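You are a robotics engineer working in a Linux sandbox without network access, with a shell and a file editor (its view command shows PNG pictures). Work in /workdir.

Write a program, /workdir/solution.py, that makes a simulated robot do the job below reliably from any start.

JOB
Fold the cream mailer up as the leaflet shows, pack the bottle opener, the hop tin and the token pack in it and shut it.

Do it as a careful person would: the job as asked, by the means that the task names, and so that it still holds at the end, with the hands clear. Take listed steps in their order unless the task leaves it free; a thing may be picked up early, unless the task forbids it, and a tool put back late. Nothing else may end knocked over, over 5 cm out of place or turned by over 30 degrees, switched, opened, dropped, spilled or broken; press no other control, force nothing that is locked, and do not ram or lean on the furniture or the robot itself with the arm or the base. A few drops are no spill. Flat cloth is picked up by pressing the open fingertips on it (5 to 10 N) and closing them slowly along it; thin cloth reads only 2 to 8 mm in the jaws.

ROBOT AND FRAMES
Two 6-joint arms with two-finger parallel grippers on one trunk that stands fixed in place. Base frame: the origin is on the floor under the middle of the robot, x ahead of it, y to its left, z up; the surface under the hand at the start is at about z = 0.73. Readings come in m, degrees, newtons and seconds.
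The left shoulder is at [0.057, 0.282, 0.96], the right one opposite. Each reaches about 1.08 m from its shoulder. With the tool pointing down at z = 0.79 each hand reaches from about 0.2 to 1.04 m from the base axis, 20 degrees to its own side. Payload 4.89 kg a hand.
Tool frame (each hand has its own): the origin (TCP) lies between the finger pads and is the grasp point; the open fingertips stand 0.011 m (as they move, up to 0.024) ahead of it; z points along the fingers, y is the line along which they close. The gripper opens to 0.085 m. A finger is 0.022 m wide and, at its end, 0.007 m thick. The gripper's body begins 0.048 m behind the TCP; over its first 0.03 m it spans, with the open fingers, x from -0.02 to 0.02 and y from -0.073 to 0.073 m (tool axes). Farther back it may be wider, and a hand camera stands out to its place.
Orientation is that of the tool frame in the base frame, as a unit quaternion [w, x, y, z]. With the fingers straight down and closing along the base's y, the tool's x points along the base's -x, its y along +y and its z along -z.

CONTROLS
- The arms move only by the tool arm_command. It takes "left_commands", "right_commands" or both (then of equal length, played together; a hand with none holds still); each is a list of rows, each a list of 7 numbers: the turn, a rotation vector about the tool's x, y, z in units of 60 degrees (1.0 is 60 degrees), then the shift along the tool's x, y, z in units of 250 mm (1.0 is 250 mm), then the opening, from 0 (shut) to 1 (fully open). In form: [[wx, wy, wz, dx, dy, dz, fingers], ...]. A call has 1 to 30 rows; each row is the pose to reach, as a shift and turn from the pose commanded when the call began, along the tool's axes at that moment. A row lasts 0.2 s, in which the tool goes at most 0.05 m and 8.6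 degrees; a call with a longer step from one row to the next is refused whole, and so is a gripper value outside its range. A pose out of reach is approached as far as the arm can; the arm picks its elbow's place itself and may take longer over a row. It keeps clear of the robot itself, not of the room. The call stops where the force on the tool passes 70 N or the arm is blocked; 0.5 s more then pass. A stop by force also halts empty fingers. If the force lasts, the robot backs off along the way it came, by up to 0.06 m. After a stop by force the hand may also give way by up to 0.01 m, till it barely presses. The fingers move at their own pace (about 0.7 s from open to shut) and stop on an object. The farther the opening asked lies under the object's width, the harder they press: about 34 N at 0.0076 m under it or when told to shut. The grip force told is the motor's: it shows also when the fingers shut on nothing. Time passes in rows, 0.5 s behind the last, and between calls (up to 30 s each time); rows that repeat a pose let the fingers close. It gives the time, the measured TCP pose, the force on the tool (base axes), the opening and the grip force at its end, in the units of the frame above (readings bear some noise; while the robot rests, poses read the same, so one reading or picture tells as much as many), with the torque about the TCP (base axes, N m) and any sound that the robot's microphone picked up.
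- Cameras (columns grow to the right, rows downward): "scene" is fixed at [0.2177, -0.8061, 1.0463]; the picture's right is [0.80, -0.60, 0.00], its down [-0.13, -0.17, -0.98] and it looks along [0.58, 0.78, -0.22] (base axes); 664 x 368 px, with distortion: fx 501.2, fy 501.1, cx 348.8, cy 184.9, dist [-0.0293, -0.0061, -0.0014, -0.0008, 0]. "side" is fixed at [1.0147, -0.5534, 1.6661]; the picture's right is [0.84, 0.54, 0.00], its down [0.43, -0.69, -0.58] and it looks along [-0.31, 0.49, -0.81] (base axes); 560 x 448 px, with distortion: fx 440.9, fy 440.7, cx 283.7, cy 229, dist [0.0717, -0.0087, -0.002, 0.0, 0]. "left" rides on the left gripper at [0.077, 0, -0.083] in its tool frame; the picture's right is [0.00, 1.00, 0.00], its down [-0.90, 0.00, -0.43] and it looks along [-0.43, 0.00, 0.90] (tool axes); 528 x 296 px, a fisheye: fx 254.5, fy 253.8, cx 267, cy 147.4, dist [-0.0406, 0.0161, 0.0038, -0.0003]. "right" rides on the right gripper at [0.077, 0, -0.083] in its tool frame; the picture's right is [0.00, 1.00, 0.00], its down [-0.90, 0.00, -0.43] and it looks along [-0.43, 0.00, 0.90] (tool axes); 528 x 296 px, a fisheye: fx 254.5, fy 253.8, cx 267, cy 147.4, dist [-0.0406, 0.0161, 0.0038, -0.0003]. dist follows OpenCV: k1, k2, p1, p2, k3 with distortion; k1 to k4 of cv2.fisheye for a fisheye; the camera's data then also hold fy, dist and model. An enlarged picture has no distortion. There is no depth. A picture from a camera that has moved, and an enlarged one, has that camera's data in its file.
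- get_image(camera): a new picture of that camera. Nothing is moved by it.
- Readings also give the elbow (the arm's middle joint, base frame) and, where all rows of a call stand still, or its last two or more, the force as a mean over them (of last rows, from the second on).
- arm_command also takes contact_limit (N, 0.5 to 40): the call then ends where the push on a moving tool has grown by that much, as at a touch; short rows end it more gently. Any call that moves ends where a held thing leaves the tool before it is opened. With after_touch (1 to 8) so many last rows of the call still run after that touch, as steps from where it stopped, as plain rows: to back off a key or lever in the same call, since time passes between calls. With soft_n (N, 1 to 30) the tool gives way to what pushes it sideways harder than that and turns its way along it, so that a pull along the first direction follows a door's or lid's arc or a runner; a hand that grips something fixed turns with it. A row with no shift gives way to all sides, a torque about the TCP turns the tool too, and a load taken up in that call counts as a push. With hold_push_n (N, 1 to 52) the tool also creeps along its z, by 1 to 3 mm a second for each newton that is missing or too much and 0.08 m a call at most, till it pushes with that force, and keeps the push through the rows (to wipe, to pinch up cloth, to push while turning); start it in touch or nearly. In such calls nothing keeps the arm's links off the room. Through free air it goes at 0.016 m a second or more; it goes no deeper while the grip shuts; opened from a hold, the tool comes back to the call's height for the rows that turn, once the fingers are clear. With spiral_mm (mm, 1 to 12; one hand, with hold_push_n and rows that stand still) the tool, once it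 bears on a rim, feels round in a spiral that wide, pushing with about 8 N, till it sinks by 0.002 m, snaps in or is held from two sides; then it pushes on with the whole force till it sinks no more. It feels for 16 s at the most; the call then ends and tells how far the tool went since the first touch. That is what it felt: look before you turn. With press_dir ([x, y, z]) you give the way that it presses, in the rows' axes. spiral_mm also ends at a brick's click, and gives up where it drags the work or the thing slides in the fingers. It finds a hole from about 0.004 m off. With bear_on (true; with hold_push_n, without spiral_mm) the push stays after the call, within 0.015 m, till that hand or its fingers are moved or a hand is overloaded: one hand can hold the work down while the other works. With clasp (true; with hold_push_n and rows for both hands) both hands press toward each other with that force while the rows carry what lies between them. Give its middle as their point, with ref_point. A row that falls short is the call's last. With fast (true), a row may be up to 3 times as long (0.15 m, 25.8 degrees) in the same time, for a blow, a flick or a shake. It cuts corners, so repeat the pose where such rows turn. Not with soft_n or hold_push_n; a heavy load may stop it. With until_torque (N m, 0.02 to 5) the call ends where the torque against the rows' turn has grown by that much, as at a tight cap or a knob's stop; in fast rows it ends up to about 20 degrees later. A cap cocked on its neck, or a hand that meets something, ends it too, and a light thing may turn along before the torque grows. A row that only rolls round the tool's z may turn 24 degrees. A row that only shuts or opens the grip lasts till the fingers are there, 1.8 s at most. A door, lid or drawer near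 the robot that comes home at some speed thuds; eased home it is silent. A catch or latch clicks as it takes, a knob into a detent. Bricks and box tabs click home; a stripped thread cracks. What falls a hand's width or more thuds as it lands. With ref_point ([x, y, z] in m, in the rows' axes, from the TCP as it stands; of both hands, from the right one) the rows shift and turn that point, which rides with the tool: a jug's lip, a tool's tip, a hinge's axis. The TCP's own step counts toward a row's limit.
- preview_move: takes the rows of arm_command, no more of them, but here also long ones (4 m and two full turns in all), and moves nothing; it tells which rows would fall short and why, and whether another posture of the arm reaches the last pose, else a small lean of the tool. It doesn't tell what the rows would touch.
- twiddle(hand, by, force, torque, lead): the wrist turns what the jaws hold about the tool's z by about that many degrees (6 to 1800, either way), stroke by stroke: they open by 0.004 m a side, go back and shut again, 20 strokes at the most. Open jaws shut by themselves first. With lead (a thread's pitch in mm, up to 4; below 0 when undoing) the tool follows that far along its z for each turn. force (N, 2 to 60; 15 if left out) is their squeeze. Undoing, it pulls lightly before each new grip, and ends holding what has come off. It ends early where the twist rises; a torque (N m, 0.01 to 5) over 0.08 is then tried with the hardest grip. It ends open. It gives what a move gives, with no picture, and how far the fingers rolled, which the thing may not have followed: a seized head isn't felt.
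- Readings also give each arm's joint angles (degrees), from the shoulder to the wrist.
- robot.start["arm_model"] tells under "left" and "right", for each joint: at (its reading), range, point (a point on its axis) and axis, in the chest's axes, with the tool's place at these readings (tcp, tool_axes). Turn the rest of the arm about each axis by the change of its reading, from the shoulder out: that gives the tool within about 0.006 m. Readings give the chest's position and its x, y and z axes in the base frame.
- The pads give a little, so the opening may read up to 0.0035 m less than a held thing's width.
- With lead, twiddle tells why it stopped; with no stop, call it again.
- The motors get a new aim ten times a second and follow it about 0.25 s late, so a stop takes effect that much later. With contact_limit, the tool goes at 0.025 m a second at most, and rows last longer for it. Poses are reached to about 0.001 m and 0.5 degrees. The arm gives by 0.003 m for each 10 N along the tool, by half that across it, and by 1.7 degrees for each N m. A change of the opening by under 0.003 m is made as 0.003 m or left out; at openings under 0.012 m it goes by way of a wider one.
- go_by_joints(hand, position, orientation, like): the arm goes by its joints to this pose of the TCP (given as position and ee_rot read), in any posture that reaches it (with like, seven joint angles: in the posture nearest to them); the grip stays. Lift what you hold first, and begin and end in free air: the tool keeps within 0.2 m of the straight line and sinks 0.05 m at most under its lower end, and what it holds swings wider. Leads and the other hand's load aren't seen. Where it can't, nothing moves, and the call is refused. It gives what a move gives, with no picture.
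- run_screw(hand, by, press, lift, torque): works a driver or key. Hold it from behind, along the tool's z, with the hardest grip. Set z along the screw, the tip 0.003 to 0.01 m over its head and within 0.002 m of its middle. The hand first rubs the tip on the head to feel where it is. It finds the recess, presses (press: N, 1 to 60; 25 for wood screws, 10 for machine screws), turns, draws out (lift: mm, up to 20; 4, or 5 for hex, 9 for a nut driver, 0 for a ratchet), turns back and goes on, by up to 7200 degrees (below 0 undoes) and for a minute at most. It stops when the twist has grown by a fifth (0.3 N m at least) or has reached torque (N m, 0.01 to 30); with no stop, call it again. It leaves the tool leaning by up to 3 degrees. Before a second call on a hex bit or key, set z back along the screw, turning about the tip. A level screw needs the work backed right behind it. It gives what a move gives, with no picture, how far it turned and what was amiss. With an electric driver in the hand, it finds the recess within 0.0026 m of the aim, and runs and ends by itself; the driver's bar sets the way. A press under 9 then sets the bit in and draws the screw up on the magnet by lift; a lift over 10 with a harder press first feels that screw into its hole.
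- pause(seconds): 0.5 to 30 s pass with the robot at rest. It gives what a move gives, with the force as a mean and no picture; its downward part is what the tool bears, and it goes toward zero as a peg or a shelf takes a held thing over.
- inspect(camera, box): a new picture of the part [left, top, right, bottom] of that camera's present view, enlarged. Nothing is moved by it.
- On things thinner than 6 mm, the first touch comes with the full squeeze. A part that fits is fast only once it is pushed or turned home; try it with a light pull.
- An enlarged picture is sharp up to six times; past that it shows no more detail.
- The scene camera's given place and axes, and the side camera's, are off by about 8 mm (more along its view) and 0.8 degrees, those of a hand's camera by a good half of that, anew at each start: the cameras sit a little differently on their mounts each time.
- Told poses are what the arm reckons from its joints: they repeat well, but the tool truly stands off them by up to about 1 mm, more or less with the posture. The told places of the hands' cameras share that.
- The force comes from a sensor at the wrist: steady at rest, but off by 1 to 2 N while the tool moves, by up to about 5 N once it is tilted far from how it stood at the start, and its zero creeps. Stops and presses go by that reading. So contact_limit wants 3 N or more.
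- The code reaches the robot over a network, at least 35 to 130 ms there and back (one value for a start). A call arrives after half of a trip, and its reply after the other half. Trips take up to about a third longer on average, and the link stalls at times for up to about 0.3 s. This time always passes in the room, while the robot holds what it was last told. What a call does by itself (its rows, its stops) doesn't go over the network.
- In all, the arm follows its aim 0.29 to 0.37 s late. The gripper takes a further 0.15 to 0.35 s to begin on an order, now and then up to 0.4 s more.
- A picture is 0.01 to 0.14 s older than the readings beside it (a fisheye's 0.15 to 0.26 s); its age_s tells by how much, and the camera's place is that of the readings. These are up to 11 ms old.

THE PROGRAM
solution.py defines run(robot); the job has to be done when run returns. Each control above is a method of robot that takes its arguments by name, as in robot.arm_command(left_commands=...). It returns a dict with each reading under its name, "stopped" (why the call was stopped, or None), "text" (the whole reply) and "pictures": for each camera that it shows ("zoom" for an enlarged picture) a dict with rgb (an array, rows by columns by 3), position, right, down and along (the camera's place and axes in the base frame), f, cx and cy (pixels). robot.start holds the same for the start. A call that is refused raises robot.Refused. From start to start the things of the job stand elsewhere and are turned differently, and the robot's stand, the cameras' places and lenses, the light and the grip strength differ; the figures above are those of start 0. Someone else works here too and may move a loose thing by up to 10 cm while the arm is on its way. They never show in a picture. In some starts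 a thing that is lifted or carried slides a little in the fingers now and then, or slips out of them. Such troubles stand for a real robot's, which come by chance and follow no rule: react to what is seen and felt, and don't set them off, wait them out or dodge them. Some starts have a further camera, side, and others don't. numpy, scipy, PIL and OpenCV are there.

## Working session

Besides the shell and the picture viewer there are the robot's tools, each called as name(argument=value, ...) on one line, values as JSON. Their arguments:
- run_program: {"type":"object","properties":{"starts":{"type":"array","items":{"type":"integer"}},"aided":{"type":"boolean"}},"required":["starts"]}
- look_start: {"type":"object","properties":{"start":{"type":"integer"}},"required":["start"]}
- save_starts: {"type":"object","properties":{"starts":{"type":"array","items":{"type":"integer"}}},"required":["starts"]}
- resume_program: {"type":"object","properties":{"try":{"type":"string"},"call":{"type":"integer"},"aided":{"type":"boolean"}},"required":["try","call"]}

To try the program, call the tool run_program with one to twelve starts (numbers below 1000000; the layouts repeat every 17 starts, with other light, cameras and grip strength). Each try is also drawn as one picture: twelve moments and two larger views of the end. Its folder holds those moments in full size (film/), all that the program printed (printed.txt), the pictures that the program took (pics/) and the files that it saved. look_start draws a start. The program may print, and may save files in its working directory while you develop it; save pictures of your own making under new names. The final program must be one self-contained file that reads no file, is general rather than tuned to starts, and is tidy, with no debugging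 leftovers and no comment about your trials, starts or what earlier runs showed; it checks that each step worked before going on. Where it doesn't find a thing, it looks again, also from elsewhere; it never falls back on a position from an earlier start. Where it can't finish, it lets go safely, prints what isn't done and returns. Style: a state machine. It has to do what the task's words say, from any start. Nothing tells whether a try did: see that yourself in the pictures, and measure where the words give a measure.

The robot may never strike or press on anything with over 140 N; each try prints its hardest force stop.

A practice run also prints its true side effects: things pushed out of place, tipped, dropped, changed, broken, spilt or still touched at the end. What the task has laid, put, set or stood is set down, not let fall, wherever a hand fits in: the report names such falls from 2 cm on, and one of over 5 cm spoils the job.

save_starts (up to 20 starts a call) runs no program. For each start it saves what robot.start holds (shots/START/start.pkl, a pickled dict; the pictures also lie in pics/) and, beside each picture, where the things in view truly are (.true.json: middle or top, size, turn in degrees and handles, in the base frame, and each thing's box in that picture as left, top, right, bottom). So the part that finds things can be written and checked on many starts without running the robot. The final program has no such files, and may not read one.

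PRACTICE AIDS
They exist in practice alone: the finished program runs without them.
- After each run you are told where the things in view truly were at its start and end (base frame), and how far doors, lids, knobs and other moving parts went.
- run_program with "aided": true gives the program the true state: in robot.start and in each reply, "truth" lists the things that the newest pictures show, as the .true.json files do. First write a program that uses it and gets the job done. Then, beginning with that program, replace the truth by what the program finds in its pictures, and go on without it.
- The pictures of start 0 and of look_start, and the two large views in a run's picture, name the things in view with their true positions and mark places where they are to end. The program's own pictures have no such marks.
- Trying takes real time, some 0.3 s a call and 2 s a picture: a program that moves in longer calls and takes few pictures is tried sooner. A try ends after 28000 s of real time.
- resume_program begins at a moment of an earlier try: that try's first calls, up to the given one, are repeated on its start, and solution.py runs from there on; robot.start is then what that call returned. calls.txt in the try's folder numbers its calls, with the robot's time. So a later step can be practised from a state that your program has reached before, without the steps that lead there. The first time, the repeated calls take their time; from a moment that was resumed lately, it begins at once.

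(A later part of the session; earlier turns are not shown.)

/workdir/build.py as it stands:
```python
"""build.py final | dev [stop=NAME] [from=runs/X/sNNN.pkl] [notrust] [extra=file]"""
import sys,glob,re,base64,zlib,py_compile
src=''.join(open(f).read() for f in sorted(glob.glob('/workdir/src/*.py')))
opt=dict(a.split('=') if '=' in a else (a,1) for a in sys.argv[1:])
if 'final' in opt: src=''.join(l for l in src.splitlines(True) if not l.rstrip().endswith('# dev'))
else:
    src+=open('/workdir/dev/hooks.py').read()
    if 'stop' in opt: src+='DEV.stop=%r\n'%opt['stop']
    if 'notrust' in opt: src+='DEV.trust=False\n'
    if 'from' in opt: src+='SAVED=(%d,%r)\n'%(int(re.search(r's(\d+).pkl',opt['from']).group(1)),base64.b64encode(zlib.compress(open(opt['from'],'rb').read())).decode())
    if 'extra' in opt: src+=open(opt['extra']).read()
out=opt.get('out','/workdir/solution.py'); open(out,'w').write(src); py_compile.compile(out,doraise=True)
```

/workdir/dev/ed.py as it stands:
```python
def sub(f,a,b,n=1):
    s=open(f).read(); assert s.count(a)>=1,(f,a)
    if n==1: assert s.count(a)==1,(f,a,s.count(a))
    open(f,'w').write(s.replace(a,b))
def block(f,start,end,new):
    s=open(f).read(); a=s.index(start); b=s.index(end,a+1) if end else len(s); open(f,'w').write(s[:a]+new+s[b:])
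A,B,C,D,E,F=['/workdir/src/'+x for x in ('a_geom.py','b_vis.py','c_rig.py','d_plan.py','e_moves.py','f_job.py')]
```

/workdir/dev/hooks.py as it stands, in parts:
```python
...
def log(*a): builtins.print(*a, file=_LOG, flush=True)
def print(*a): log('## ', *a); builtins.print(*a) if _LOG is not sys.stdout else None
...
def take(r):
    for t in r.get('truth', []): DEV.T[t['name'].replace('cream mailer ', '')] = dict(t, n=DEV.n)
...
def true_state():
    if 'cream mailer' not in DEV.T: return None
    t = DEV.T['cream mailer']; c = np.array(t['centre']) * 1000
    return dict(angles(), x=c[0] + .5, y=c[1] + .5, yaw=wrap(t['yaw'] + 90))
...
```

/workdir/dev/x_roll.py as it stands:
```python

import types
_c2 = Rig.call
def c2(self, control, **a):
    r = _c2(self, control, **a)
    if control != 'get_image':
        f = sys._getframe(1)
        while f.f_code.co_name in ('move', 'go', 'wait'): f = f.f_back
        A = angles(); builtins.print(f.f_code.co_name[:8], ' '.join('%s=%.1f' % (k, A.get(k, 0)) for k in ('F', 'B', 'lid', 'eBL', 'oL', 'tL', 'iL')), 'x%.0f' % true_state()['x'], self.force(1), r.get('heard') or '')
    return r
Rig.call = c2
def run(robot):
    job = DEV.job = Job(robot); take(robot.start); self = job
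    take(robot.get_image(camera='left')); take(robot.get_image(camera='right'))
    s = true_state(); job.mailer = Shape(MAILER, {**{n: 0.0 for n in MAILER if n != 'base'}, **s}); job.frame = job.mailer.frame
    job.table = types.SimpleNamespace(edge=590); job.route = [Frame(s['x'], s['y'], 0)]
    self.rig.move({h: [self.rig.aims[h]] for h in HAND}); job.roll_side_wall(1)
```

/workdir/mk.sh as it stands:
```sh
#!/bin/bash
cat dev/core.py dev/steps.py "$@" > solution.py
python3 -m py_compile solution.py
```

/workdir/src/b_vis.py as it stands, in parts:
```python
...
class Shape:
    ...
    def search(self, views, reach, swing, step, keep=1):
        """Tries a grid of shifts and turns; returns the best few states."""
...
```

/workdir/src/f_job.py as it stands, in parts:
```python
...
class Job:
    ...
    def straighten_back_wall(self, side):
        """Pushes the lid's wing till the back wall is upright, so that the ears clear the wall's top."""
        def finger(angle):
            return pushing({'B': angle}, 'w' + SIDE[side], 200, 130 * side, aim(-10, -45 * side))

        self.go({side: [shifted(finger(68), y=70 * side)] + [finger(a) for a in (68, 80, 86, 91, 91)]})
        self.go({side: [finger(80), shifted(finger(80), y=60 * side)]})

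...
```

```bash
cd /workdir && cat src/a_geom.py src/c_rig.py && cat dev/hooks.py
```

```text
"""Folds the cream mailer, packs the opener, the tin and the token pack in it and shuts it.

Lengths are in mm and angles in degrees. In the mailer's own frame X runs from the middle of its
bottom toward the lid, Y to the left and Z up from the table. A hand or side is +1 (left) or -1
(right). A pose is (TCP position, rotation matrix, opening).
"""
import re
from collections import Counter

import cv2
import numpy as np
from scipy.spatial.transform import Rotation

EX, EY, EZ = np.eye(3)
DOWN = np.diag([-1.0, 1.0, -1.0])
TABLE = 730.0
CARD = 3.0
HAND = {1: 'left', -1: 'right'}
SIDE = {1: 'L', -1: 'R'}


class Setback(Exception):
    """A step did not work out; it may be tried again."""


# ---------------------------------------------------------------------------------------------
# Geometry
# ---------------------------------------------------------------------------------------------

def turn(axis, angle):
    return cv2.Rodrigues(np.asarray(axis, float) * np.radians(angle))[0]


def wrap(angle, period=360):
    return (angle + period / 2) % period - period / 2


def aim(ahead=0, left=0, roll=0):
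    """The tool pointing down, rolled, then tipped to point ahead and to the left."""
    return turn(EX, left) @ turn(EY, -ahead) @ DOWN @ turn(EZ, roll)


def tip_reach(opening):
    """How far the fingertips stand ahead of the TCP."""
    return np.sqrt(57.5 ** 2 - (opening / 2 - 5.7) ** 2) - 34.5


def tip_at(point, rot, opening=0, offset=(0, 0, 0)):
    """The pose that brings the middle of the fingertips, plus a tool offset, to the point."""
    lever = np.add(offset, (0, 0, tip_reach(opening)))
    return np.asarray(point, float) - rot @ lever, rot, opening


def touching(point, normal, rot, gap=0):
    """The pose in which the shut fingertips just touch a face at the point."""
    normal = np.asarray(normal, float)
    stand_off = 11 * abs(rot[:, 0] @ normal) + 7.5 * abs(rot[:, 1] @ normal) + gap
    return tip_at(np.add(point, stand_off * normal), rot)


def shifted(pose, x=0, y=0, z=0):
    return pose[0] + (x, y, z), pose[1], pose[2]


def opened(pose, opening):
    return pose[0], pose[1], opening


def swung(pose, axis, angle, pivot):
    rot = turn(axis, angle)
    return rot @ (pose[0] - pivot) + pivot, rot @ pose[1], pose[2]


def mirrored(pose, side):
    """The pose itself for side +1, its mirror image for side -1."""
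    flip = np.diag([1, side, 1])
    return flip @ pose[0], flip @ pose[1] @ flip, pose[2]


def tip_dip(pose):
    """How far the lowest corner of the fingertips lies under their middle."""
    return np.abs(pose[1][2, :2]) @ (11, pose[2] / 2 + 7.5)


def arm_foot(hand):
    return np.array([60.0, 420 * hand, 960])


def spare_reach(hand, pose):
    """How much farther than a pose in the base frame the arm can stretch."""
    x, y, z = pose[0] - 242 * pose[1][:, 2] - arm_foot(hand)
    return 817 - np.hypot(np.sqrt(max(x * x + y * y - 133 ** 2, 0)) - 100, z)


def leant(hand, pose, lean):
    """The pose tipped outward, away from the arm's foot, with the fingertips as high as before."""
    tip = pose[0] + pose[1][:, 2] * tip_reach(pose[2])
    axis = np.cross(tip - arm_foot(hand), EZ)
    tipped = swung(pose, axis / np.linalg.norm(axis), lean, tip)
    return shifted(tipped, z=tip_dip(tipped) - tip_dip(pose))


def lean_needed(hand, pose, lift=0):
    """The least lean with which the arm reaches the pose, also when it is lifted."""
    for lean in range(0, 40, 2):
        if spare_reach(hand, shifted(leant(hand, pose, lean), z=lift)) > 18:
            return lean
    return 40


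def within_reach(hand, pose, lift=0):
    return leant(hand, pose, lean_needed(hand, pose, lift))


class Frame:
    """A place and heading on the table. Called with a pose, it gives that pose in the base frame."""

    def __init__(self, x, y, yaw, z=0.0):
        self.x, self.y, self.yaw = x, y, yaw
        self.origin = np.array([x, y, TABLE + z])
        self.rot = turn(EZ, yaw)

    def point(self, local):
        return np.asarray(local, float) @ self.rot.T + self.origin

    def local(self, point):
        return (np.asarray(point, float) - self.origin) @ self.rot

    def __call__(self, pose):
        return self.point(pose[0]), self.rot @ pose[1], pose[2]


class Slab:
    """A convex outline with a thickness; it may hang on another slab by a crease."""

    def __init__(self, outline, parent=None, pivot=(0, 0), axis=EX, z=(0, CARD)):
        corners = np.array(outline, float)
        if cv2.contourArea(corners.astype(np.float32), True) < 0:
            corners = corners[::-1]
        self.corners, self.parent, self.axis, self.z = corners, parent, axis, z
        self.pivot = np.array([*pivot, CARD / 2])
        sides = np.roll(corners, -1, 0) - corners
        lengths = np.linalg.norm(sides, axis=1)
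        self.normals = sides[:, ::-1] * (1, -1) / lengths[:, None]
        self.offsets = (self.normals * corners).sum(1)
        rim = []
        for corner, side, length, normal in zip(corners, sides, lengths, self.normals):
            count = int(length / 7 + 0.5)
            for k in range(count):
                rim += [[*(corner + side * (k + 0.5) / count), level, *side / length, 0, *normal, 0] for level in z]
        self.rim, self.along, self.outward = np.split(np.array(rim), 3, axis=1)

    def covers(self, points, margin=0.0):
        return (points[:, :2] @ self.normals.T < self.offsets + margin).all(1)


def mailer_panels():
    """F and B are the front and back walls. Per side: e ears, o outer wall, t its top, i inner wall, w wing."""
    def both_halves(half):
        return half + [(x, -y) for x, y in half[::-1]]

    panels = {
        'base': Slab(both_halves([(-61.6, 103.2), (61.6, 103.2)])),
        'F': Slab(both_halves([(-124.5, 100), (-61.6, 100)]), 'base', (-61.6, 0), EY),
        'B': Slab(both_halves([(61.6, 100), (124.5, 100)]), 'base', (61.6, 0), -EY),
        'lid': Slab(both_halves([(124.5, 93), (244, 93)]), 'B', (124.5, 0), -EY),
        'flap': Slab(both_halves([(244, 88), (278, 88), (294, 82), (300.5, 66)]), 'lid', (244, 0), -EY),
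    }
    ear = [(123, 100), (121, 132), (107.5, 157), (69, 157), (65, 153), (65, 100)]
    wing = [(127, 92), (140, 119), (163, 138), (177.5, 146), (218, 146), (237, 92)]
    for s, k in SIDE.items():
        for name, parent, crease, outline in (
                ('eF', 'F', 100, [(-x, y) for x, y in ear]),
                ('eB', 'B', 100, ear),
                ('o', 'base', 103.2, [(-63.5, 103.2), (63.5, 103.2), (63.5, 166.3), (-63.5, 166.3)]),
                ('t', 'o' + k, 166.3, [(-60, 166.3), (60, 166.3), (60, 173.2), (-60, 173.2)]),
                ('i', 't' + k, 173.2, [(-59.5, 173.2), (59.5, 173.2), (56, 234.5), (-56, 234.5)]),
                ('w', 'lid', 92, wing)):
            panels[name + k] = Slab([(x, y * s) for x, y in outline], parent, (0, crease * s), EX * s)
    return panels


MAILER = mailer_panels()
INTERIOR = Slab([(-60, -95), (60, -95), (60, 95), (-60, 95)])
ITEMS = {
    'bottle opener': {
        'handle': Slab([(-60, -12), (17, -12), (17, 12), (-60, 12)], z=(0, 18)),
        'head': Slab([(17, -9), (40, -19), (55, -19), (60, -14), (60, 14), (55, 19), (40, 19), (17, 9)],
                     z=(7.5, 10.5))},
    'hop tin': {'tin': Slab([27.2 * turn(EZ, a)[:2, 0] for a in range(0, 360, 18)], z=(0, 19))},
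    'token pack': {'pack': Slab([(-37.5, -23), (37.5, -23), (37.5, 23), (-37.5, 23)], z=(0, 18))},
}


def placement(folds, name, model=MAILER):
    """Rotation and shift that take a panel from the flat blank to where the folds put it."""
    slab = model[name]
    if slab.parent is None:
        return np.eye(3), np.zeros(3)
    rot, shift = placement(folds, slab.parent, model)
    fold = turn(slab.axis, folds.get(name, 0))
    return rot @ fold, shift + rot @ (slab.pivot - fold @ slab.pivot)


def on_panel(folds, name, x, y, z=CARD / 2):
    rot, shift = placement(folds, name)
    return rot @ (x, y, z) + shift


def outer_normal(folds, name):
    return -placement(folds, name)[0][:, 2]


def pushing(folds, name, x, y, rot, gap=0):
    """The shut fingertips on the outer face of a panel."""
    return touching(on_panel(folds, name, x, y, 0), outer_normal(folds, name), rot, gap)




# ---------------------------------------------------------------------------------------------
# The robot
# ---------------------------------------------------------------------------------------------

def rotation_vector(start, end):
    """The turn from one orientation to another, in degrees about the first one's axes."""
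    return np.degrees(Rotation.from_matrix(start.T @ end).as_rotvec())


class Rig:
    """The two arms, driven along poses in the base frame, and their cameras."""

    def __init__(self, robot):
        self.robot, self.reading = robot, robot.start
        self.cameras = {hand: Camera() for hand in HAND}
        self.aims = {hand: (self.position(hand), self.rotation(hand), min(85, self.gap(hand))) for hand in HAND}
        self.adrift = set(HAND)
        self.clicks = 0
        self.load = None

    def position(self, hand):
        return np.array(self.reading[HAND[hand] + '_position']) * 1000

    def rotation(self, hand):
        return Rotation.from_quat(np.roll(self.reading[HAND[hand] + '_ee_rot'], -1)).as_matrix()

    def force(self, hand):
        return np.array(self.reading[HAND[hand] + '_contact_force'], float)

    def gap(self, hand):
        return self.reading[HAND[hand] + '_opening'] * 1000

    def tip_height(self, hand):
        """How high the lowest corner of the fingertips stands over the table."""
        pose = self.position(hand), self.rotation(hand), self.gap(hand)
        return pose[0][2] + pose[1][2, 2] * tip_reach(pose[2]) - tip_dip(pose) - TABLE

    def call(self, control, **arguments):
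        try:
            reply = getattr(self.robot, control)(**arguments)
        except self.robot.Refused as refusal:
            raise Setback(f'{control} was refused: {refusal}')
        if 'left_position' in reply:
            self.reading = reply
        self.clicks += str(reply.get('heard')).count('click')
        return reply

    def views(self, hands=HAND):
        return [View(self.call('get_image', camera=HAND[hand])['pictures'][HAND[hand]], self.cameras[hand])
                for hand in hands]

    def wait(self, seconds):
        self.call('pause', seconds=seconds)

    def rows(self, paths, step, swing):
        """Cuts the hands' paths into rows of one length that are short enough."""
        rows = {hand: [self.aims[hand]] for hand in paths}
        for k in range(max(map(len, paths.values()))):
            legs = {hand: (rows[hand][-1], path[min(k, len(path) - 1)]) for hand, path in paths.items()}
            shifts = [np.linalg.norm(b[0] - a[0]) / step for a, b in legs.values()]
            turns = [np.linalg.norm(rotation_vector(a[1], b[1])) / swing for a, b in legs.values()]
            count = int(np.ceil(max(1, *shifts, *turns)))
            for hand, (a, b) in legs.items():
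                rows[hand] += [(a[0] + (b[0] - a[0]) * part, a[1] @ turn(rotation_vector(a[1], b[1]), part), b[2])
                               for part in np.arange(1, count + 1) / count]
        return {hand: path[1:] for hand, path in rows.items()}

    def move(self, paths, step=48, swing=8.3, **options):
        """Leads each hand through its poses. Tells whether a touch, where one is watched for, ended the move."""
        restarts = 0
        while all(paths.values()):
            rows = self.rows(paths, step, swing)
            commands = {}
            for hand, path in rows.items():
                place, rot, _ = self.aims[hand]
                commands[HAND[hand] + '_commands'] = [
                    np.r_[rotation_vector(rot, pose[1]) / 60, (pose[0] - place) @ rot / 250, pose[2] / 85].tolist()
                    for pose in path[:30]]
            reply = self.call('arm_command', **commands, **options)
            stop, short = reply['stopped'], 'out of reach' in reply['text']
            row = re.search(r'row (\d+)', stop or '')
            done = int(row.group(1)) if row else 30
            astray = bool(stop or short or 'hold_push_n' in options)
            for hand, path in rows.items():
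                self.aims[hand] = path[:done][-1]
                if astray or hand in self.adrift:
                    self.aims[hand] = self.position(hand), self.rotation(hand), self.aims[hand][2]
            self.adrift = (self.adrift | set(HAND if stop else rows)) if astray else self.adrift - set(rows)
            if short:
                raise Setback('a pose was out of reach')
            if stop and 'left the tool' in stop and self.load is None and restarts < 5:
                restarts, done = restarts + 1, done - 1
            elif stop and 'contact_limit' in options and 'left the tool' not in stop:
                return True
            elif stop:
                raise Setback(stop)
            paths = {hand: path[done:] for hand, path in rows.items()}
        return False

    def bear_down(self, hand, newtons):
        """Presses straight down where the hand is, and keeps the push."""
        pose = self.aims[hand]
        self.move({hand: [pose] * 2}, hold_push_n=newtons, bear_on=True, press_dir=(-pose[1][2]).tolist())


# ======================= dev hooks
import os, sys, time, pickle, builtins, traceback
np.set_printoptions(precision=1, suppress=True, linewidth=200)
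_LOG = sys.stdout if os.path.exists('mk.sh') else open('log.txt', 'w')
def log(*a): builtins.print(*a, file=_LOG, flush=True)
def print(*a): log('## ', *a); builtins.print(*a) if _LOG is not sys.stdout else None
TN = {'front wall': 'F', 'back wall': 'B', 'lid': 'lid', 'tuck flap': 'flap'}
for _s, _k in (('left', 'L'), ('right', 'R')):
    TN.update({_s + ' front ear': 'eF' + _k, _s + ' back ear': 'eB' + _k, _s + ' outer wall': 'o' + _k, _s + ' wall top': 't' + _k, _s + ' inner wall': 'i' + _k, _s + ' lid wing': 'w' + _k})
class DEV: T = {}; n = 0; old = {}; looks = 0; trust = True; stop = None; job = None
def take(r):
    for t in r.get('truth', []): DEV.T[t['name'].replace('cream mailer ', '')] = dict(t, n=DEV.n)
def angles(): return {v: DEV.T[k]['now'] for k, v in TN.items() if k in DEV.T}
def true_state():
    if 'cream mailer' not in DEV.T: return None
    t = DEV.T['cream mailer']; c = np.array(t['centre']) * 1000
    return dict(angles(), x=c[0] + .5, y=c[1] + .5, yaw=wrap(t['yaw'] + 90))
_call = Rig.call
def call(self, control, **a):
    DEV.n += 1; r = _call(self, control, **a); take(r)
    if control == 'get_image': return r
    f = sys._getframe(1)
    while f.f_code.co_name in ('move', 'go', 'wait', 'bear_down', 'views_from', '<listcomp>', '<dictcomp>'): f = f.f_back
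    A = angles(); ch = ' '.join('%s=%.0f' % (k, v) for k, v in A.items() if abs(v - DEV.old.get(k, 0)) >= 1.5)
    DEV.old = {k: (v if abs(v - DEV.old.get(k, 0)) >= 1.5 else DEV.old.get(k, 0)) for k, v in A.items()}
    t = DEV.T.get('cream mailer'); box = '%d,%d,%d,%d t%d' % (*np.array(t['centre']) * 1000 - (0, 0, 730), wrap(t['yaw'] + 90), t['tilt']) if t else ''
    extra = ' '.join(str(r[k])[:130] for k in r if k != 'text' and r[k] and ('reach' in k or k in ('heard', 'stopped'))) if True else ''
    log('%d t%.0f %s:%d | %s | %s | L%d,%d,%d R%d,%d,%d o%.1f/%.1f %s' % (DEV.n, r['clock'], f.f_code.co_name, f.f_lineno, ch, box, *self.force(1), *self.force(-1), self.gap(1), self.gap(-1), extra))
    return r
Rig.call = call
def dump(tag, views, **more):
    DEV.looks += 1
    pickle.dump(dict(more, n=DEV.n, T=dict(DEV.T), truth=true_state(), views=[(v.lens, v.mount.copy(), v.camera.table) for v in views]), open('v%03d_%s.pkl' % (DEV.n, tag), 'wb'))
_track = track
def track(mailer, views, touched, *rest):
    dump('track', views, prior=dict(mailer.state), touched=list(touched)); tr = true_state(); t0 = time.process_time()
    try: sh = _track(mailer, views, touched, *rest)
    except Setback:
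        log('TRACK FAILED')
        if not (tr and DEV.trust): raise
        return Shape(MAILER, {**mailer.state, **tr})
    txt = 'TRACK %.2f (%.1fs) ' % (sh.support(views), time.process_time() - t0)
    if not tr: log(txt, ' '.join('%s=%.1f' % kv for kv in sh.state.items() if abs(kv[1]) > .5)); return sh
    e = {k: wrap(sh.state[k] - v) if k not in 'xy' else sh.state[k] - v for k, v in tr.items()}
    log(txt, 'err %.1f %.1f %.1f' % (e['x'], e['y'], e['yaw']), ' '.join('%s=%.0f%+.0f' % (k, tr[k], v) for k, v in e.items() if k in MAILER and (abs(v) > 5 or k in touched)))
    if DEV.trust:
        bad = [k for k, v in e.items() if abs(v) > (4 if k in MAILER else 3 if k != 'yaw' else 2)]
        if bad: log('   OVERRIDE', bad); sh.state.update({k: tr[k] for k in bad})
    return sh
_find_item = find_item
def find_item(name, views, grid, allowed=True, floor=0.0, heading=None):
    it = _find_item(name, views, grid, allowed, floor, heading); t = DEV.T.get(name)
    if grid.cell < 4: dump('item_' + name.split()[-1], views, name=name, grid=(grid.low, grid.cell, grid.x.shape), allowed=allowed, floor=floor)
    if it is None:
        if grid.cell < 4 or len(views) > 2: log('   item', name, 'None')
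    elif t:
        e = np.array([it.state['x'] - t['centre'][0] * 1000 - .5, it.state['y'] - t['centre'][1] * 1000 - .5, wrap(it.state['yaw'] - t['yaw'], SYMMETRY[name]) * (name != 'hop tin')])
        if grid.cell < 4 or len(views) > 2 or np.abs(e).max() > 5: log('   item', name, 'err', e, '%.2f' % it.score[0], it.score[1], DEV.job.frame.local(np.array(t['centre']) * 1000) if floor else '', 'yaw %d tilt %d' % (wrap(t['yaw'] - DEV.job.frame.yaw), t['tilt']) if floor else '')
    else: log('   item', name, '%.0f %.0f %.0f' % (it.state['x'], it.state['y'], it.state['yaw']), '%.2f' % it.score[0], it.score[1], DEV.job.frame.local(it.frame.origin) if floor else '')
    return it
_Table = Table
def Table(views, blank):
    dump('survey', views, prior=dict(blank.state)); t = _Table(views, blank)
    log('TABLE', t.edge, t.right, t.left, 'mounts', views[0].mount, views[1].mount, 'support %.2f' % blank.support(views)); return t
class Stop(Exception): pass
_next = Job.next_state
def next_state(self):
    keep = {k: v for k, v in vars(self).items() if k not in ('rig', 'tries', 'table', 'mailer', 'items', 'packed', 'route', 'frame')}; keep['goal'] = self.route and (self.route[-1].x, self.route[-1].y, 0)
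    if self.mailer: pickle.dump(dict(keep=keep, table=vars(self.table) | {'grid': None}, mailer=self.mailer.state, items={k: v.state for k, v in self.items.items()}, packed={k: v.state for k, v in self.packed.items()}, cams={h: vars(c) for h, c in self.rig.cameras.items()}, aims=self.rig.aims), open('s%03d.pkl' % DEV.n, 'wb'))
    step = _next(self); name = step[0].__name__ if step[0] else None
    log('=== %d %s %s' % (DEV.n, name, step[1:]))
    if name is not None and name == DEV.stop: raise Stop
    return step
Job.next_state = next_state
def restore(job, d):
    vars(job).update(d['keep']); job.table = _Table.__new__(_Table); vars(job.table).update(d['table']); job.table.grid = Grid()
    job.route = d['keep'].get('goal') and [Frame(*d['keep']['goal'])]
    job.mailer = Shape(MAILER, d['mailer']); job.frame = job.mailer.frame
    job.items = {k: Shape(ITEMS[k], v) for k, v in d['items'].items()}; job.packed = {k: Shape(ITEMS[k], v) for k, v in d['packed'].items()}
    for h, c in d['cams'].items(): vars(job.rig.cameras[h]).update(c)
    job.rig.aims = d['aims']; job.rig.adrift = set()
SAVED = None
def run(robot):
    take(robot.start); job = DEV.job = Job(robot)
    if SAVED:
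        import base64, zlib; DEV.n = SAVED[0]; restore(job, pickle.loads(zlib.decompress(base64.b64decode(SAVED[1]))))
    try: job.run()
    except Stop: pass
    except Exception: log(traceback.format_exc()); raise
    log('END', ' '.join('%s=%.0f' % kv for kv in angles().items()))
```

```bash
cd /workdir && python3 - <<'E'
s=open('dev/x_roll.py').read()
s=s.replace("take(robot.get_image(camera='left')); take(robot.get_image(camera='right'))","take(robot.get_image(camera='left')); take(robot.get_image(camera='right')); take(robot.get_image(camera='scene'))")
s=s.replace("s = true_state(); job.mailer","s = {'F': 84.6, 'B': 74.9, 'eFL': 82, 'eFR': 82, 'eBL': 82, 'eBR': 82, **true_state()}; builtins.print(s); job.mailer")
open('dev/x_roll.py','w').write(s)
E
python3 build.py dev extra=dev/x_roll.py; sed -n 120,160p runs/062_start497/calls.txt | cut -c1-160
```

```text
120 248.4 s pause
121 250.3 s arm_command
122 254.7 s arm_command
123 258.3 s pause
124 261.0 s arm_command
125 263.9 s arm_command
126 265.2 s arm_command
127 266.4 s arm_command
128 269.8 s arm_command
129 269.9 s get_image
130 270.0 s get_image
131 275.1 s arm_command
132 276.8 s arm_command
133 277.6 s arm_command
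134 280.7 s arm_command
135 281.9 s arm_command
136 283.4 s arm_command
137 284.8 s arm_command
138 286.1 s arm_command
139 287.4 s arm_command
140 290.0 s arm_command
141 292.5 s arm_command
142 293.7 s arm_command
143 295.4 s arm_command
144 296.5 s arm_command
145 298.1 s arm_command
146 303.8 s arm_command
147 304.8 s arm_command
148 306.5 s arm_command
149 308.8 s arm_command
150 310.4 s arm_command
151 311.7 s arm_command
152 313.0 s arm_command
153 314.3 s arm_command
154 317.8 s arm_command
155 317.9 s get_image
156 318.0 s get_image
157 323.3 s arm_command
158 325.0 s arm_command
159 325.9 s arm_command
160 328.9 s arm_command
```

resume_program(try="062_start497", call=130, aided=true)

```text
start 497: the program ran to its end; ended at 312 s after 28 calls; force stops 0; side effects: none; picture: runs/083_start497/film.png
truly, at the start (base frame, m): cream mailer middle [0.79, 0.267, 0.731], turned 152.0 degrees; bottle opener middle [0.807, 0.57, 0.739], turned -4.0 degrees; cream mailer inside top [0.788, 0.263, 0.733], turned 152.0 degrees; hop tin middle [0.845, 0.477, 0.739], turned 173.0 degrees; token pack middle [0.887, -0.203, 0.739], turned 37.0 degrees; cream mailer tuck flap middle [0.664, 0.025, 0.731], turned to -0.0 degrees (shut 90.0, open 0.0); cream mailer right lid wing middle [0.601, 0.156, 0.731], turned to 0.0 degrees (shut 90.0, open 0.0); cream mailer lid middle [0.704, 0.103, 0.731], turned to -0.0 degrees (shut 90.0, open 0.0); cream mailer right inner wall middle [0.609, 0.361, 0.731], turned to 0.0 degrees (shut 90.0, open 0.0); cream mailer right wall top middle [0.639, 0.345, 0.731], turned to 0.0 degrees (shut 90.0, open 0.0); cream mailer right front ear middle [0.719, 0.407, 0.731], turned to -0.0 degrees (shut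 90.0, open 0.0); cream mailer right outer wall middle [0.67, 0.329, 0.731], turned to 0.0 degrees (shut 90.0, open 0.0); cream mailer left lid wing middle [0.806, 0.049, 0.731], turned to 0.0 degrees (shut 90.0, open 0.0); cream mailer right back ear middle [0.634, 0.244, 0.731], turned to 0.0 degrees (shut 90.0, open 0.0); cream mailer back wall middle [0.746, 0.184, 0.731], turned to -0.0 degrees (shut 90.0, open 0.0); cream mailer front wall middle [0.832, 0.349, 0.731], turned to 0.0 degrees (shut 90.0, open 0.0)
truly, at the end (base frame, m): cream mailer middle [0.669, 0.009, 0.731], turned -90.0 degrees; bottle opener middle [0.807, 0.57, 0.739], turned -4.0 degrees; cream mailer inside top [0.673, 0.009, 0.733], turned -90.0 degrees; hop tin middle [0.845, 0.477, 0.739], turned 173.0 degrees; token pack middle [0.885, -0.353, 0.739], turned 37.0 degrees; cream mailer front wall middle [0.607, 0.009, 0.763], turned to 89.0 degrees (shut 90.0, open 0.0); cream mailer right front ear middle [0.634, -0.095, 0.762], turned to 82.4 degrees (shut 90.0, open 0.0); cream mailer lid middle [0.734, 0.009, 0.854], turned to 0.2 degrees (shut 90.0, open 0.0); cream mailer right lid wing middle [0.735, -0.107, 0.855], turned to 0.0 degrees (shut 90.0, open 0.0); cream mailer tuck flap middle [0.737, 0.009, 0.942], turned to 0.6 degrees (shut 90.0, open 0.0); cream mailer right back ear middle [0.704, -0.096, 0.763], turned to 80.8 degrees (shut 90.0, open 0.0); cream mailer back wall middle [0.731, 0.009, 0.763], turned to 88.0 degrees (shut 90.0, open 0.0); cream mailer left wall top middle [0.669, 0.109, 0.795], turned to 86.0 degrees (shut 90.0, open 0.0); cream mailer right outer wall middle [0.669, -0.126, 0.732], turned to 0.4 degrees (shut 90.0, open 0.0); cream mailer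 left front ear middle [0.634, 0.109, 0.762], turned to 89.5 degrees (shut 90.0, open 0.0); cream mailer left inner wall middle [0.669, 0.105, 0.764], turned to 93.4 degrees (shut 90.0, open 0.0)
truly, parts that move: cream mailer tuck flap turns from 90 (shut) to 0 (open) degrees: -0 at the start, -0 to 0.6 on the way, 0.6 at the end; cream mailer right lid wing turns from 90 (shut) to 0 (open) degrees: 0 at the start, 0 to 0 on the way, 0 at the end; cream mailer lid turns from 90 (shut) to 0 (open) degrees: -0 at the start, -0 to 0.5 on the way, 0.2 at the end; cream mailer right inner wall turns from 90 (shut) to 0 (open) degrees: 0 at the start, 0 to 0.2 on the way, 0.2 at the end; cream mailer right wall top turns from 90 (shut) to 0 (open) degrees: 0 at the start, 0 to 1.3 on the way, 1.1 at the end; cream mailer right front ear turns from 90 (shut) to 0 (open) degrees: -0 at the start, -0 to 82.5 on the way, 82.4 at the end; cream mailer right outer wall turns from 90 (shut) to 0 (open) degrees: 0 at the start, 0 to 3.4 on the way, 0.4 at the end; cream mailer left lid wing turns from 90 (shut) to 0 (open) degrees: 0 at the start, 0 to 1 on the way, 1 at the end
{'F': 84.6, 'B': 74.9, 'eFL': 83.5, 'eFR': 82.5, 'eBL': 82.5, 'eBR': 80.9, 'flap': 0.6, 'oL': 0.1, 'tL': -0.5, 'iL': 1.1, 'wL': 0.8, 'tR': 0.2, 'wR': 0.0, 'x': np.float64(667.5), 'y': np.float64(8.5), 'yaw': 0.0}
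run F=0.0 B=0.0 lid=0.0 eBL=82.5 oL=0.1 tL=-0.5 iL=1.1 x668 [ 0.1  0.2 -1.1] 
pinch F=84.6 B=74.9 lid=0.5 eBL=82.5 oL=0.1 tL=-0.5 iL=1.1 x668 [0.4 0.2 0.1] 
pinch F=84.3 B=75.0 lid=0.5 eBL=82.5 oL=0.1 tL=-0.5 iL=1.1 x668 [0.5 0.2 0.2] 
slide_bo F=88.0 B=75.3 lid=0.5 eBL=82.4 oL=0.1 tL=-0.5 iL=1.1 x670 [ 0.2 -0.1  0. ] 
straight F=88.0 B=90.2 lid=0.5 eBL=82.4 oL=0.1 tL=-0.5 iL=1.1 x670 [-1.1  0.9 -3.6] 
straight F=87.9 B=88.3 lid=0.5 eBL=82.4 oL=0.1 tL=-0.5 iL=1.1 x670 [-1.7  1.7 -3.6] 
roll_sid F=87.9 B=86.9 lid=0.5 eBL=82.4 oL=0.1 tL=-0.5 iL=1.1 x670 [-1.6  1.7 -4.2] 
roll_sid F=76.7 B=86.4 lid=0.5 eBL=82.4 oL=0.1 tL=-0.5 iL=1.1 x670 [-1.3  1.4 -3.5] 
roll_sid F=76.7 B=86.4 lid=0.5 eBL=82.4 oL=0.1 tL=-0.5 iL=1.1 x670 [-1.7  1.8 -4.1] 
roll_sid F=88.8 B=85.6 lid=0.5 eBL=82.4 oL=10.0 tL=5.5 iL=5.0 x670 [-1.6  2.3 -4.5] 
roll_sid F=88.8 B=85.6 lid=0.5 eBL=90.1 oL=90.4 tL=17.6 iL=13.1 x670 [-0.9  3.8 -3.3] 
roll_sid F=88.8 B=84.3 lid=0.5 eBL=89.9 oL=90.3 tL=89.5 iL=22.4 x670 [-0.8  0.4  1.6] 
squeeze_ F=88.8 B=84.8 lid=0.5 eBL=89.8 oL=90.3 tL=92.5 iL=40.7 x670 [0.1 0.4 2. ] 
squeeze_ F=88.9 B=85.3 lid=0.5 eBL=89.8 oL=90.3 tL=95.3 iL=52.1 x670 [0.7 0.3 3. ] 
squeeze_ F=88.9 B=85.6 lid=0.5 eBL=89.5 oL=89.3 tL=96.6 iL=64.6 x670 [ 1.2 -0.2  5. ] 
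squeeze_ F=88.7 B=85.7 lid=0.5 eBL=89.5 oL=89.4 tL=72.1 iL=101.5 x670 [-1.5 -0.2 11.3] 
squeeze_ F=88.8 B=85.6 lid=0.5 eBL=89.6 oL=90.0 tL=70.0 iL=110.1 x670 [ 1.7  2.6 10.7] 
latch_si F=88.8 B=85.6 lid=0.5 eBL=89.6 oL=90.0 tL=70.3 iL=109.8 x670 [-2.1  2.6 20. ] 
latch_si F=88.9 B=85.6 lid=0.5 eBL=89.5 oL=89.7 tL=74.7 iL=104.4 x670 [ 0.5 -0.4  0.6] 
latch_si F=88.9 B=85.6 lid=0.3 eBL=89.5 oL=89.7 tL=76.0 iL=103.1 x670 [ 0.9 -0.1  0.2] 
latch_si F=88.9 B=85.6 lid=0.3 eBL=89.7 oL=90.2 tL=85.9 iL=93.4 x670 [-2.8 -0.2 16. ] click, click
latch_si F=89.0 B=85.6 lid=0.3 eBL=89.5 oL=89.6 tL=86.0 iL=93.4 x670 [0.9 0.2 0.1] 
roll_sid F=89.0 B=87.9 lid=0.3 eBL=89.5 oL=89.6 tL=86.0 iL=93.4 x670 [ 0.5 -0.6  0.1] 
release_ F=89.0 B=88.0 lid=0.2 eBL=89.5 oL=89.6 tL=86.0 iL=93.4 x670 [ 0.6 -0.1 -0.1] 
release_ F=89.0 B=88.0 lid=0.2 eBL=89.5 oL=89.6 tL=86.0 iL=93.4 x670 [ 0.3 -0.1 -0.3]
```

```bash
cd /workdir && python3 - <<'E'
import glob,re
rows=[]
for f in sorted(glob.glob('runs/0[3-6]*/log.txt')):
    L=open(f).read().splitlines()
    lastB=None; out=None
    for i,l in enumerate(L):
        if l.startswith('TRACK'):
            m=re.search(r' B=(\d+\.?\d*)',l)
            if m: lastB=float(m.group(1))
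        if l.startswith('===') and 'roll_side_wall (1,)' in l:
            rows.append((f.split('/')[1],lastB)); break
print(len(rows)); print(' '.join('%s:%s'%(a[4:].replace('start',''),b) for a,b in rows))
E
```

```text
55
187:78.0 189:76.0 191:77.0 192:77.0 193:76.0 194:79.0 198:78.0 205:77.0 207:78.0 212:77.0 213:76.0 214:78.0 216:78.0 217:77.0 218:77.0 219:81.0 220:78.0 221:77.0 223:77.0 224:76.0 226:79.0 227:77.0 228:78.0 231:78.0 232:77.0 236:78.0 392:79.0 396:79.0 397:78.0 398:76.0 409:77.0 413:77.0 414:80.0 415:77.0 426:77.0 430:79.0 431:78.0 432:76.0 443:77.0 447:76.0 448:76.0 449:76.0 460:79.0 464:78.0 465:76.0 466:75.0 477:76.0 481:77.0 482:78.0 483:79.0 484:76.0 485:79.0 497:78.0 507:80.0 509:79.0
```

```bash
cd /workdir && python3 - <<'E'
exec(open('/workdir/dev/ed.py').read())
sub(F,"for a in (68, 80, 86, 91, 91)]})","for a in (68, 80, 86, 92, 97, 97)]})")
E
python3 build.py dev extra=dev/x_roll.py
```

```text
(no output)
```

resume_program(try="062_start497", call=130, aided=true)

```text
start 497: the program ran to its end; ended at 311 s after 29 calls; force stops 0; side effects: none; picture: runs/084_start497/film.png
truly, at the start (base frame, m): cream mailer middle [0.79, 0.267, 0.731], turned 152.0 degrees; bottle opener middle [0.807, 0.57, 0.739], turned -4.0 degrees; cream mailer inside top [0.788, 0.263, 0.733], turned 152.0 degrees; hop tin middle [0.845, 0.477, 0.739], turned 173.0 degrees; token pack middle [0.887, -0.203, 0.739], turned 37.0 degrees; cream mailer tuck flap middle [0.664, 0.025, 0.731], turned to -0.0 degrees (shut 90.0, open 0.0); cream mailer right lid wing middle [0.601, 0.156, 0.731], turned to 0.0 degrees (shut 90.0, open 0.0); cream mailer lid middle [0.704, 0.103, 0.731], turned to -0.0 degrees (shut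 90.0, open 0.0); cream mailer right inner wall middle [0.609, 0.361, 0.731], turned to 0.0 degrees (shut 90.0, open 0.0); cream mailer right wall top middle [0.639, 0.345, 0.731], turned to 0.0 degrees (shut 90.0, open 0.0); cream mailer right front ear middle [0.719, 0.407, 0.731], turned to -0.0 degrees (shut 90.0, open 0.0); cream mailer right outer wall middle [0.67, 0.329, 0.731], turned to 0.0 degrees (shut 90.0, open 0.0); cream mailer left lid wing middle [0.806, 0.049, 0.731], turned to 0.0 degrees (shut 90.0, open 0.0); cream mailer right back ear middle [0.634, 0.244, 0.731], turned to 0.0 degrees (shut 90.0, open 0.0); cream mailer back wall middle [0.746, 0.184, 0.731], turned to -0.0 degrees (shut 90.0, open 0.0); cream mailer front wall middle [0.832, 0.349, 0.731], turned to 0.0 degrees (shut 90.0, open 0.0)
truly, at the end (base frame, m): cream mailer middle [0.669, 0.009, 0.731], turned -90.0 degrees; bottle opener middle [0.807, 0.57, 0.739], turned -4.0 degrees; cream mailer inside top [0.673, 0.009, 0.733], turned -90.0 degrees; hop tin middle [0.845, 0.477, 0.739], turned 173.0 degrees; token pack middle [0.885, -0.353, 0.739], turned 37.0 degrees; cream mailer front wall middle [0.607, 0.008, 0.763], turned to 89.2 degrees (shut 90.0, open 0.0); cream mailer right front ear middle [0.635, -0.095, 0.762], turned to 82.4 degrees (shut 90.0, open 0.0); cream mailer lid middle [0.734, 0.009, 0.854], turned to 0.4 degrees (shut 90.0, open 0.0); cream mailer right lid wing middle [0.735, -0.106, 0.855], turned to 0.0 degrees (shut 90.0, open 0.0); cream mailer tuck flap middle [0.737, 0.009, 0.942], turned to 0.6 degrees (shut 90.0, open 0.0); cream mailer right back ear middle [0.705, -0.095, 0.763], turned to 80.8 degrees (shut 90.0, open 0.0); cream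 mailer back wall middle [0.732, 0.009, 0.763], turned to 88.0 degrees (shut 90.0, open 0.0); cream mailer left wall top middle [0.669, 0.109, 0.795], turned to 88.6 degrees (shut 90.0, open 0.0); cream mailer right outer wall middle [0.67, -0.126, 0.732], turned to 0.4 degrees (shut 90.0, open 0.0); cream mailer left front ear middle [0.634, 0.109, 0.762], turned to 89.5 degrees (shut 90.0, open 0.0); cream mailer left inner wall middle [0.669, 0.105, 0.764], turned to 90.8 degrees (shut 90.0, open 0.0)
truly, parts that move: cream mailer tuck flap turns from 90 (shut) to 0 (open) degrees: -0 at the start, -0 to 0.6 on the way, 0.6 at the end; cream mailer right lid wing turns from 90 (shut) to 0 (open) degrees: 0 at the start, 0 to 0 on the way, 0 at the end; cream mailer lid turns from 90 (shut) to 0 (open) degrees: -0 at the start, -0 to 3.3 on the way, 0.4 at the end; cream mailer right inner wall turns from 90 (shut) to 0 (open) degrees: 0 at the start, 0 to 0.2 on the way, 0.2 at the end; cream mailer right wall top turns from 90 (shut) to 0 (open) degrees: 0 at the start, 0 to 1.3 on the way, 1.1 at the end; cream mailer right front ear turns from 90 (shut) to 0 (open) degrees: -0 at the start, -0 to 82.5 on the way, 82.4 at the end; cream mailer right outer wall turns from 90 (shut) to 0 (open) degrees: 0 at the start, 0 to 3.3 on the way, 0.4 at the end; cream mailer left lid wing turns from 90 (shut) to 0 (open) degrees: 0 at the start, 0 to 4.5 on the way, 1.3 at the end
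{'F': 84.6, 'B': 74.9, 'eFL': 83.5, 'eFR': 82.5, 'eBL': 82.5, 'eBR': 80.9, 'flap': 0.6, 'oL': 0.1, 'tL': -0.5, 'iL': 1.1, 'wL': 0.8, 'tR': 0.2, 'wR': 0.0, 'x': np.float64(667.5), 'y': np.float64(8.5), 'yaw': 0.0}
run F=0.0 B=0.0 lid=0.0 eBL=82.5 oL=0.1 tL=-0.5 iL=1.1 x668 [ 0.1  0.2 -1.1] 
pinch F=84.6 B=74.9 lid=0.5 eBL=82.5 oL=0.1 tL=-0.5 iL=1.1 x668 [ 0.3 -0.2  0. ] 
pinch F=84.4 B=75.0 lid=0.5 eBL=82.5 oL=0.1 tL=-0.5 iL=1.1 x668 [0.4 0.1 0.1] 
slide_bo F=87.8 B=75.4 lid=0.5 eBL=82.5 oL=0.1 tL=-0.5 iL=1.1 x670 [ 0.5 -0.2  0.2] 
straight F=89.2 B=92.2 lid=3.3 eBL=82.4 oL=0.1 tL=-0.5 iL=1.1 x670 [-0.9  1.8 -3.3] 
straight F=87.8 B=88.4 lid=1.3 eBL=82.4 oL=0.1 tL=-0.5 iL=1.1 x670 [-1.5  1.7 -3.6] 
roll_sid F=87.9 B=86.6 lid=1.2 eBL=82.4 oL=0.1 tL=-0.5 iL=1.1 x670 [-1.8  1.5 -3.8] 
roll_sid F=76.5 B=86.1 lid=1.1 eBL=82.4 oL=0.1 tL=-0.5 iL=1.1 x670 [-1.6  1.1 -3.7] 
roll_sid F=76.5 B=86.1 lid=1.1 eBL=82.4 oL=0.1 tL=-0.5 iL=1.1 x670 [-1.6  1.7 -4.4] 
roll_sid F=89.0 B=85.4 lid=1.1 eBL=82.4 oL=10.0 tL=5.9 iL=5.2 x670 [-1.2  2.7 -4.4] 
roll_sid F=89.0 B=85.4 lid=1.1 eBL=90.1 oL=90.4 tL=17.6 iL=13.1 x670 [-1.5  3.7 -3.4] 
roll_sid F=88.9 B=84.2 lid=1.1 eBL=89.9 oL=90.3 tL=89.1 iL=24.1 x670 [-0.1  0.2  1.6] 
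squeeze_ F=88.9 B=84.7 lid=1.1 eBL=89.8 oL=90.2 tL=92.2 iL=41.6 x670 [ 0.1 -1.1  1.9] 
squeeze_ F=89.0 B=85.2 lid=1.1 eBL=89.7 oL=90.2 tL=94.7 iL=53.0 x670 [0.2 0.2 2.4] 
squeeze_ F=89.0 B=85.5 lid=1.1 eBL=89.5 oL=89.4 tL=96.0 iL=65.2 x670 [ 0.7 -1.3  7. ] 
squeeze_ F=88.9 B=85.5 lid=1.1 eBL=89.6 oL=89.9 tL=72.3 iL=107.8 x670 [0.8 0.5 9.9] 
squeeze_ F=89.0 B=85.5 lid=1.1 eBL=89.5 oL=89.6 tL=79.0 iL=100.2 x670 [ 0.5  1.2 -0.6] 
squeeze_ F=89.0 B=86.0 lid=1.1 eBL=89.6 oL=89.8 tL=80.3 iL=100.1 x670 [1.5 1.  0. ] click, click
latch_si F=89.0 B=86.4 lid=1.1 eBL=89.6 oL=89.9 tL=80.3 iL=100.1 x670 [-1.2  1.4  8.7] 
latch_si F=89.0 B=87.7 lid=1.1 eBL=89.5 oL=89.6 tL=80.3 iL=98.9 x670 [0.4 0.  0.3] 
latch_si F=89.1 B=87.7 lid=0.5 eBL=89.5 oL=89.6 tL=80.3 iL=98.9 x670 [0.4 0.2 0.1] 
latch_si F=89.1 B=87.7 lid=0.5 eBL=89.8 oL=90.2 tL=88.5 iL=90.8 x670 [-3.1 -0.4 14.7] 
latch_si F=89.2 B=87.7 lid=0.5 eBL=89.5 oL=89.6 tL=88.6 iL=90.8 x670 [0.8 0.  0.3] 
roll_sid F=89.2 B=88.0 lid=0.5 eBL=89.5 oL=89.6 tL=88.6 iL=90.8 x670 [ 0.4  0.  -0.5] 
release_ F=89.2 B=88.0 lid=0.4 eBL=89.5 oL=89.6 tL=88.6 iL=90.8 x670 [ 1.  -0.3  0. ] 
release_ F=89.2 B=88.0 lid=0.4 eBL=89.5 oL=89.6 tL=88.6 iL=90.8 x670 [ 0.8 -0.1 -0.2]
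```

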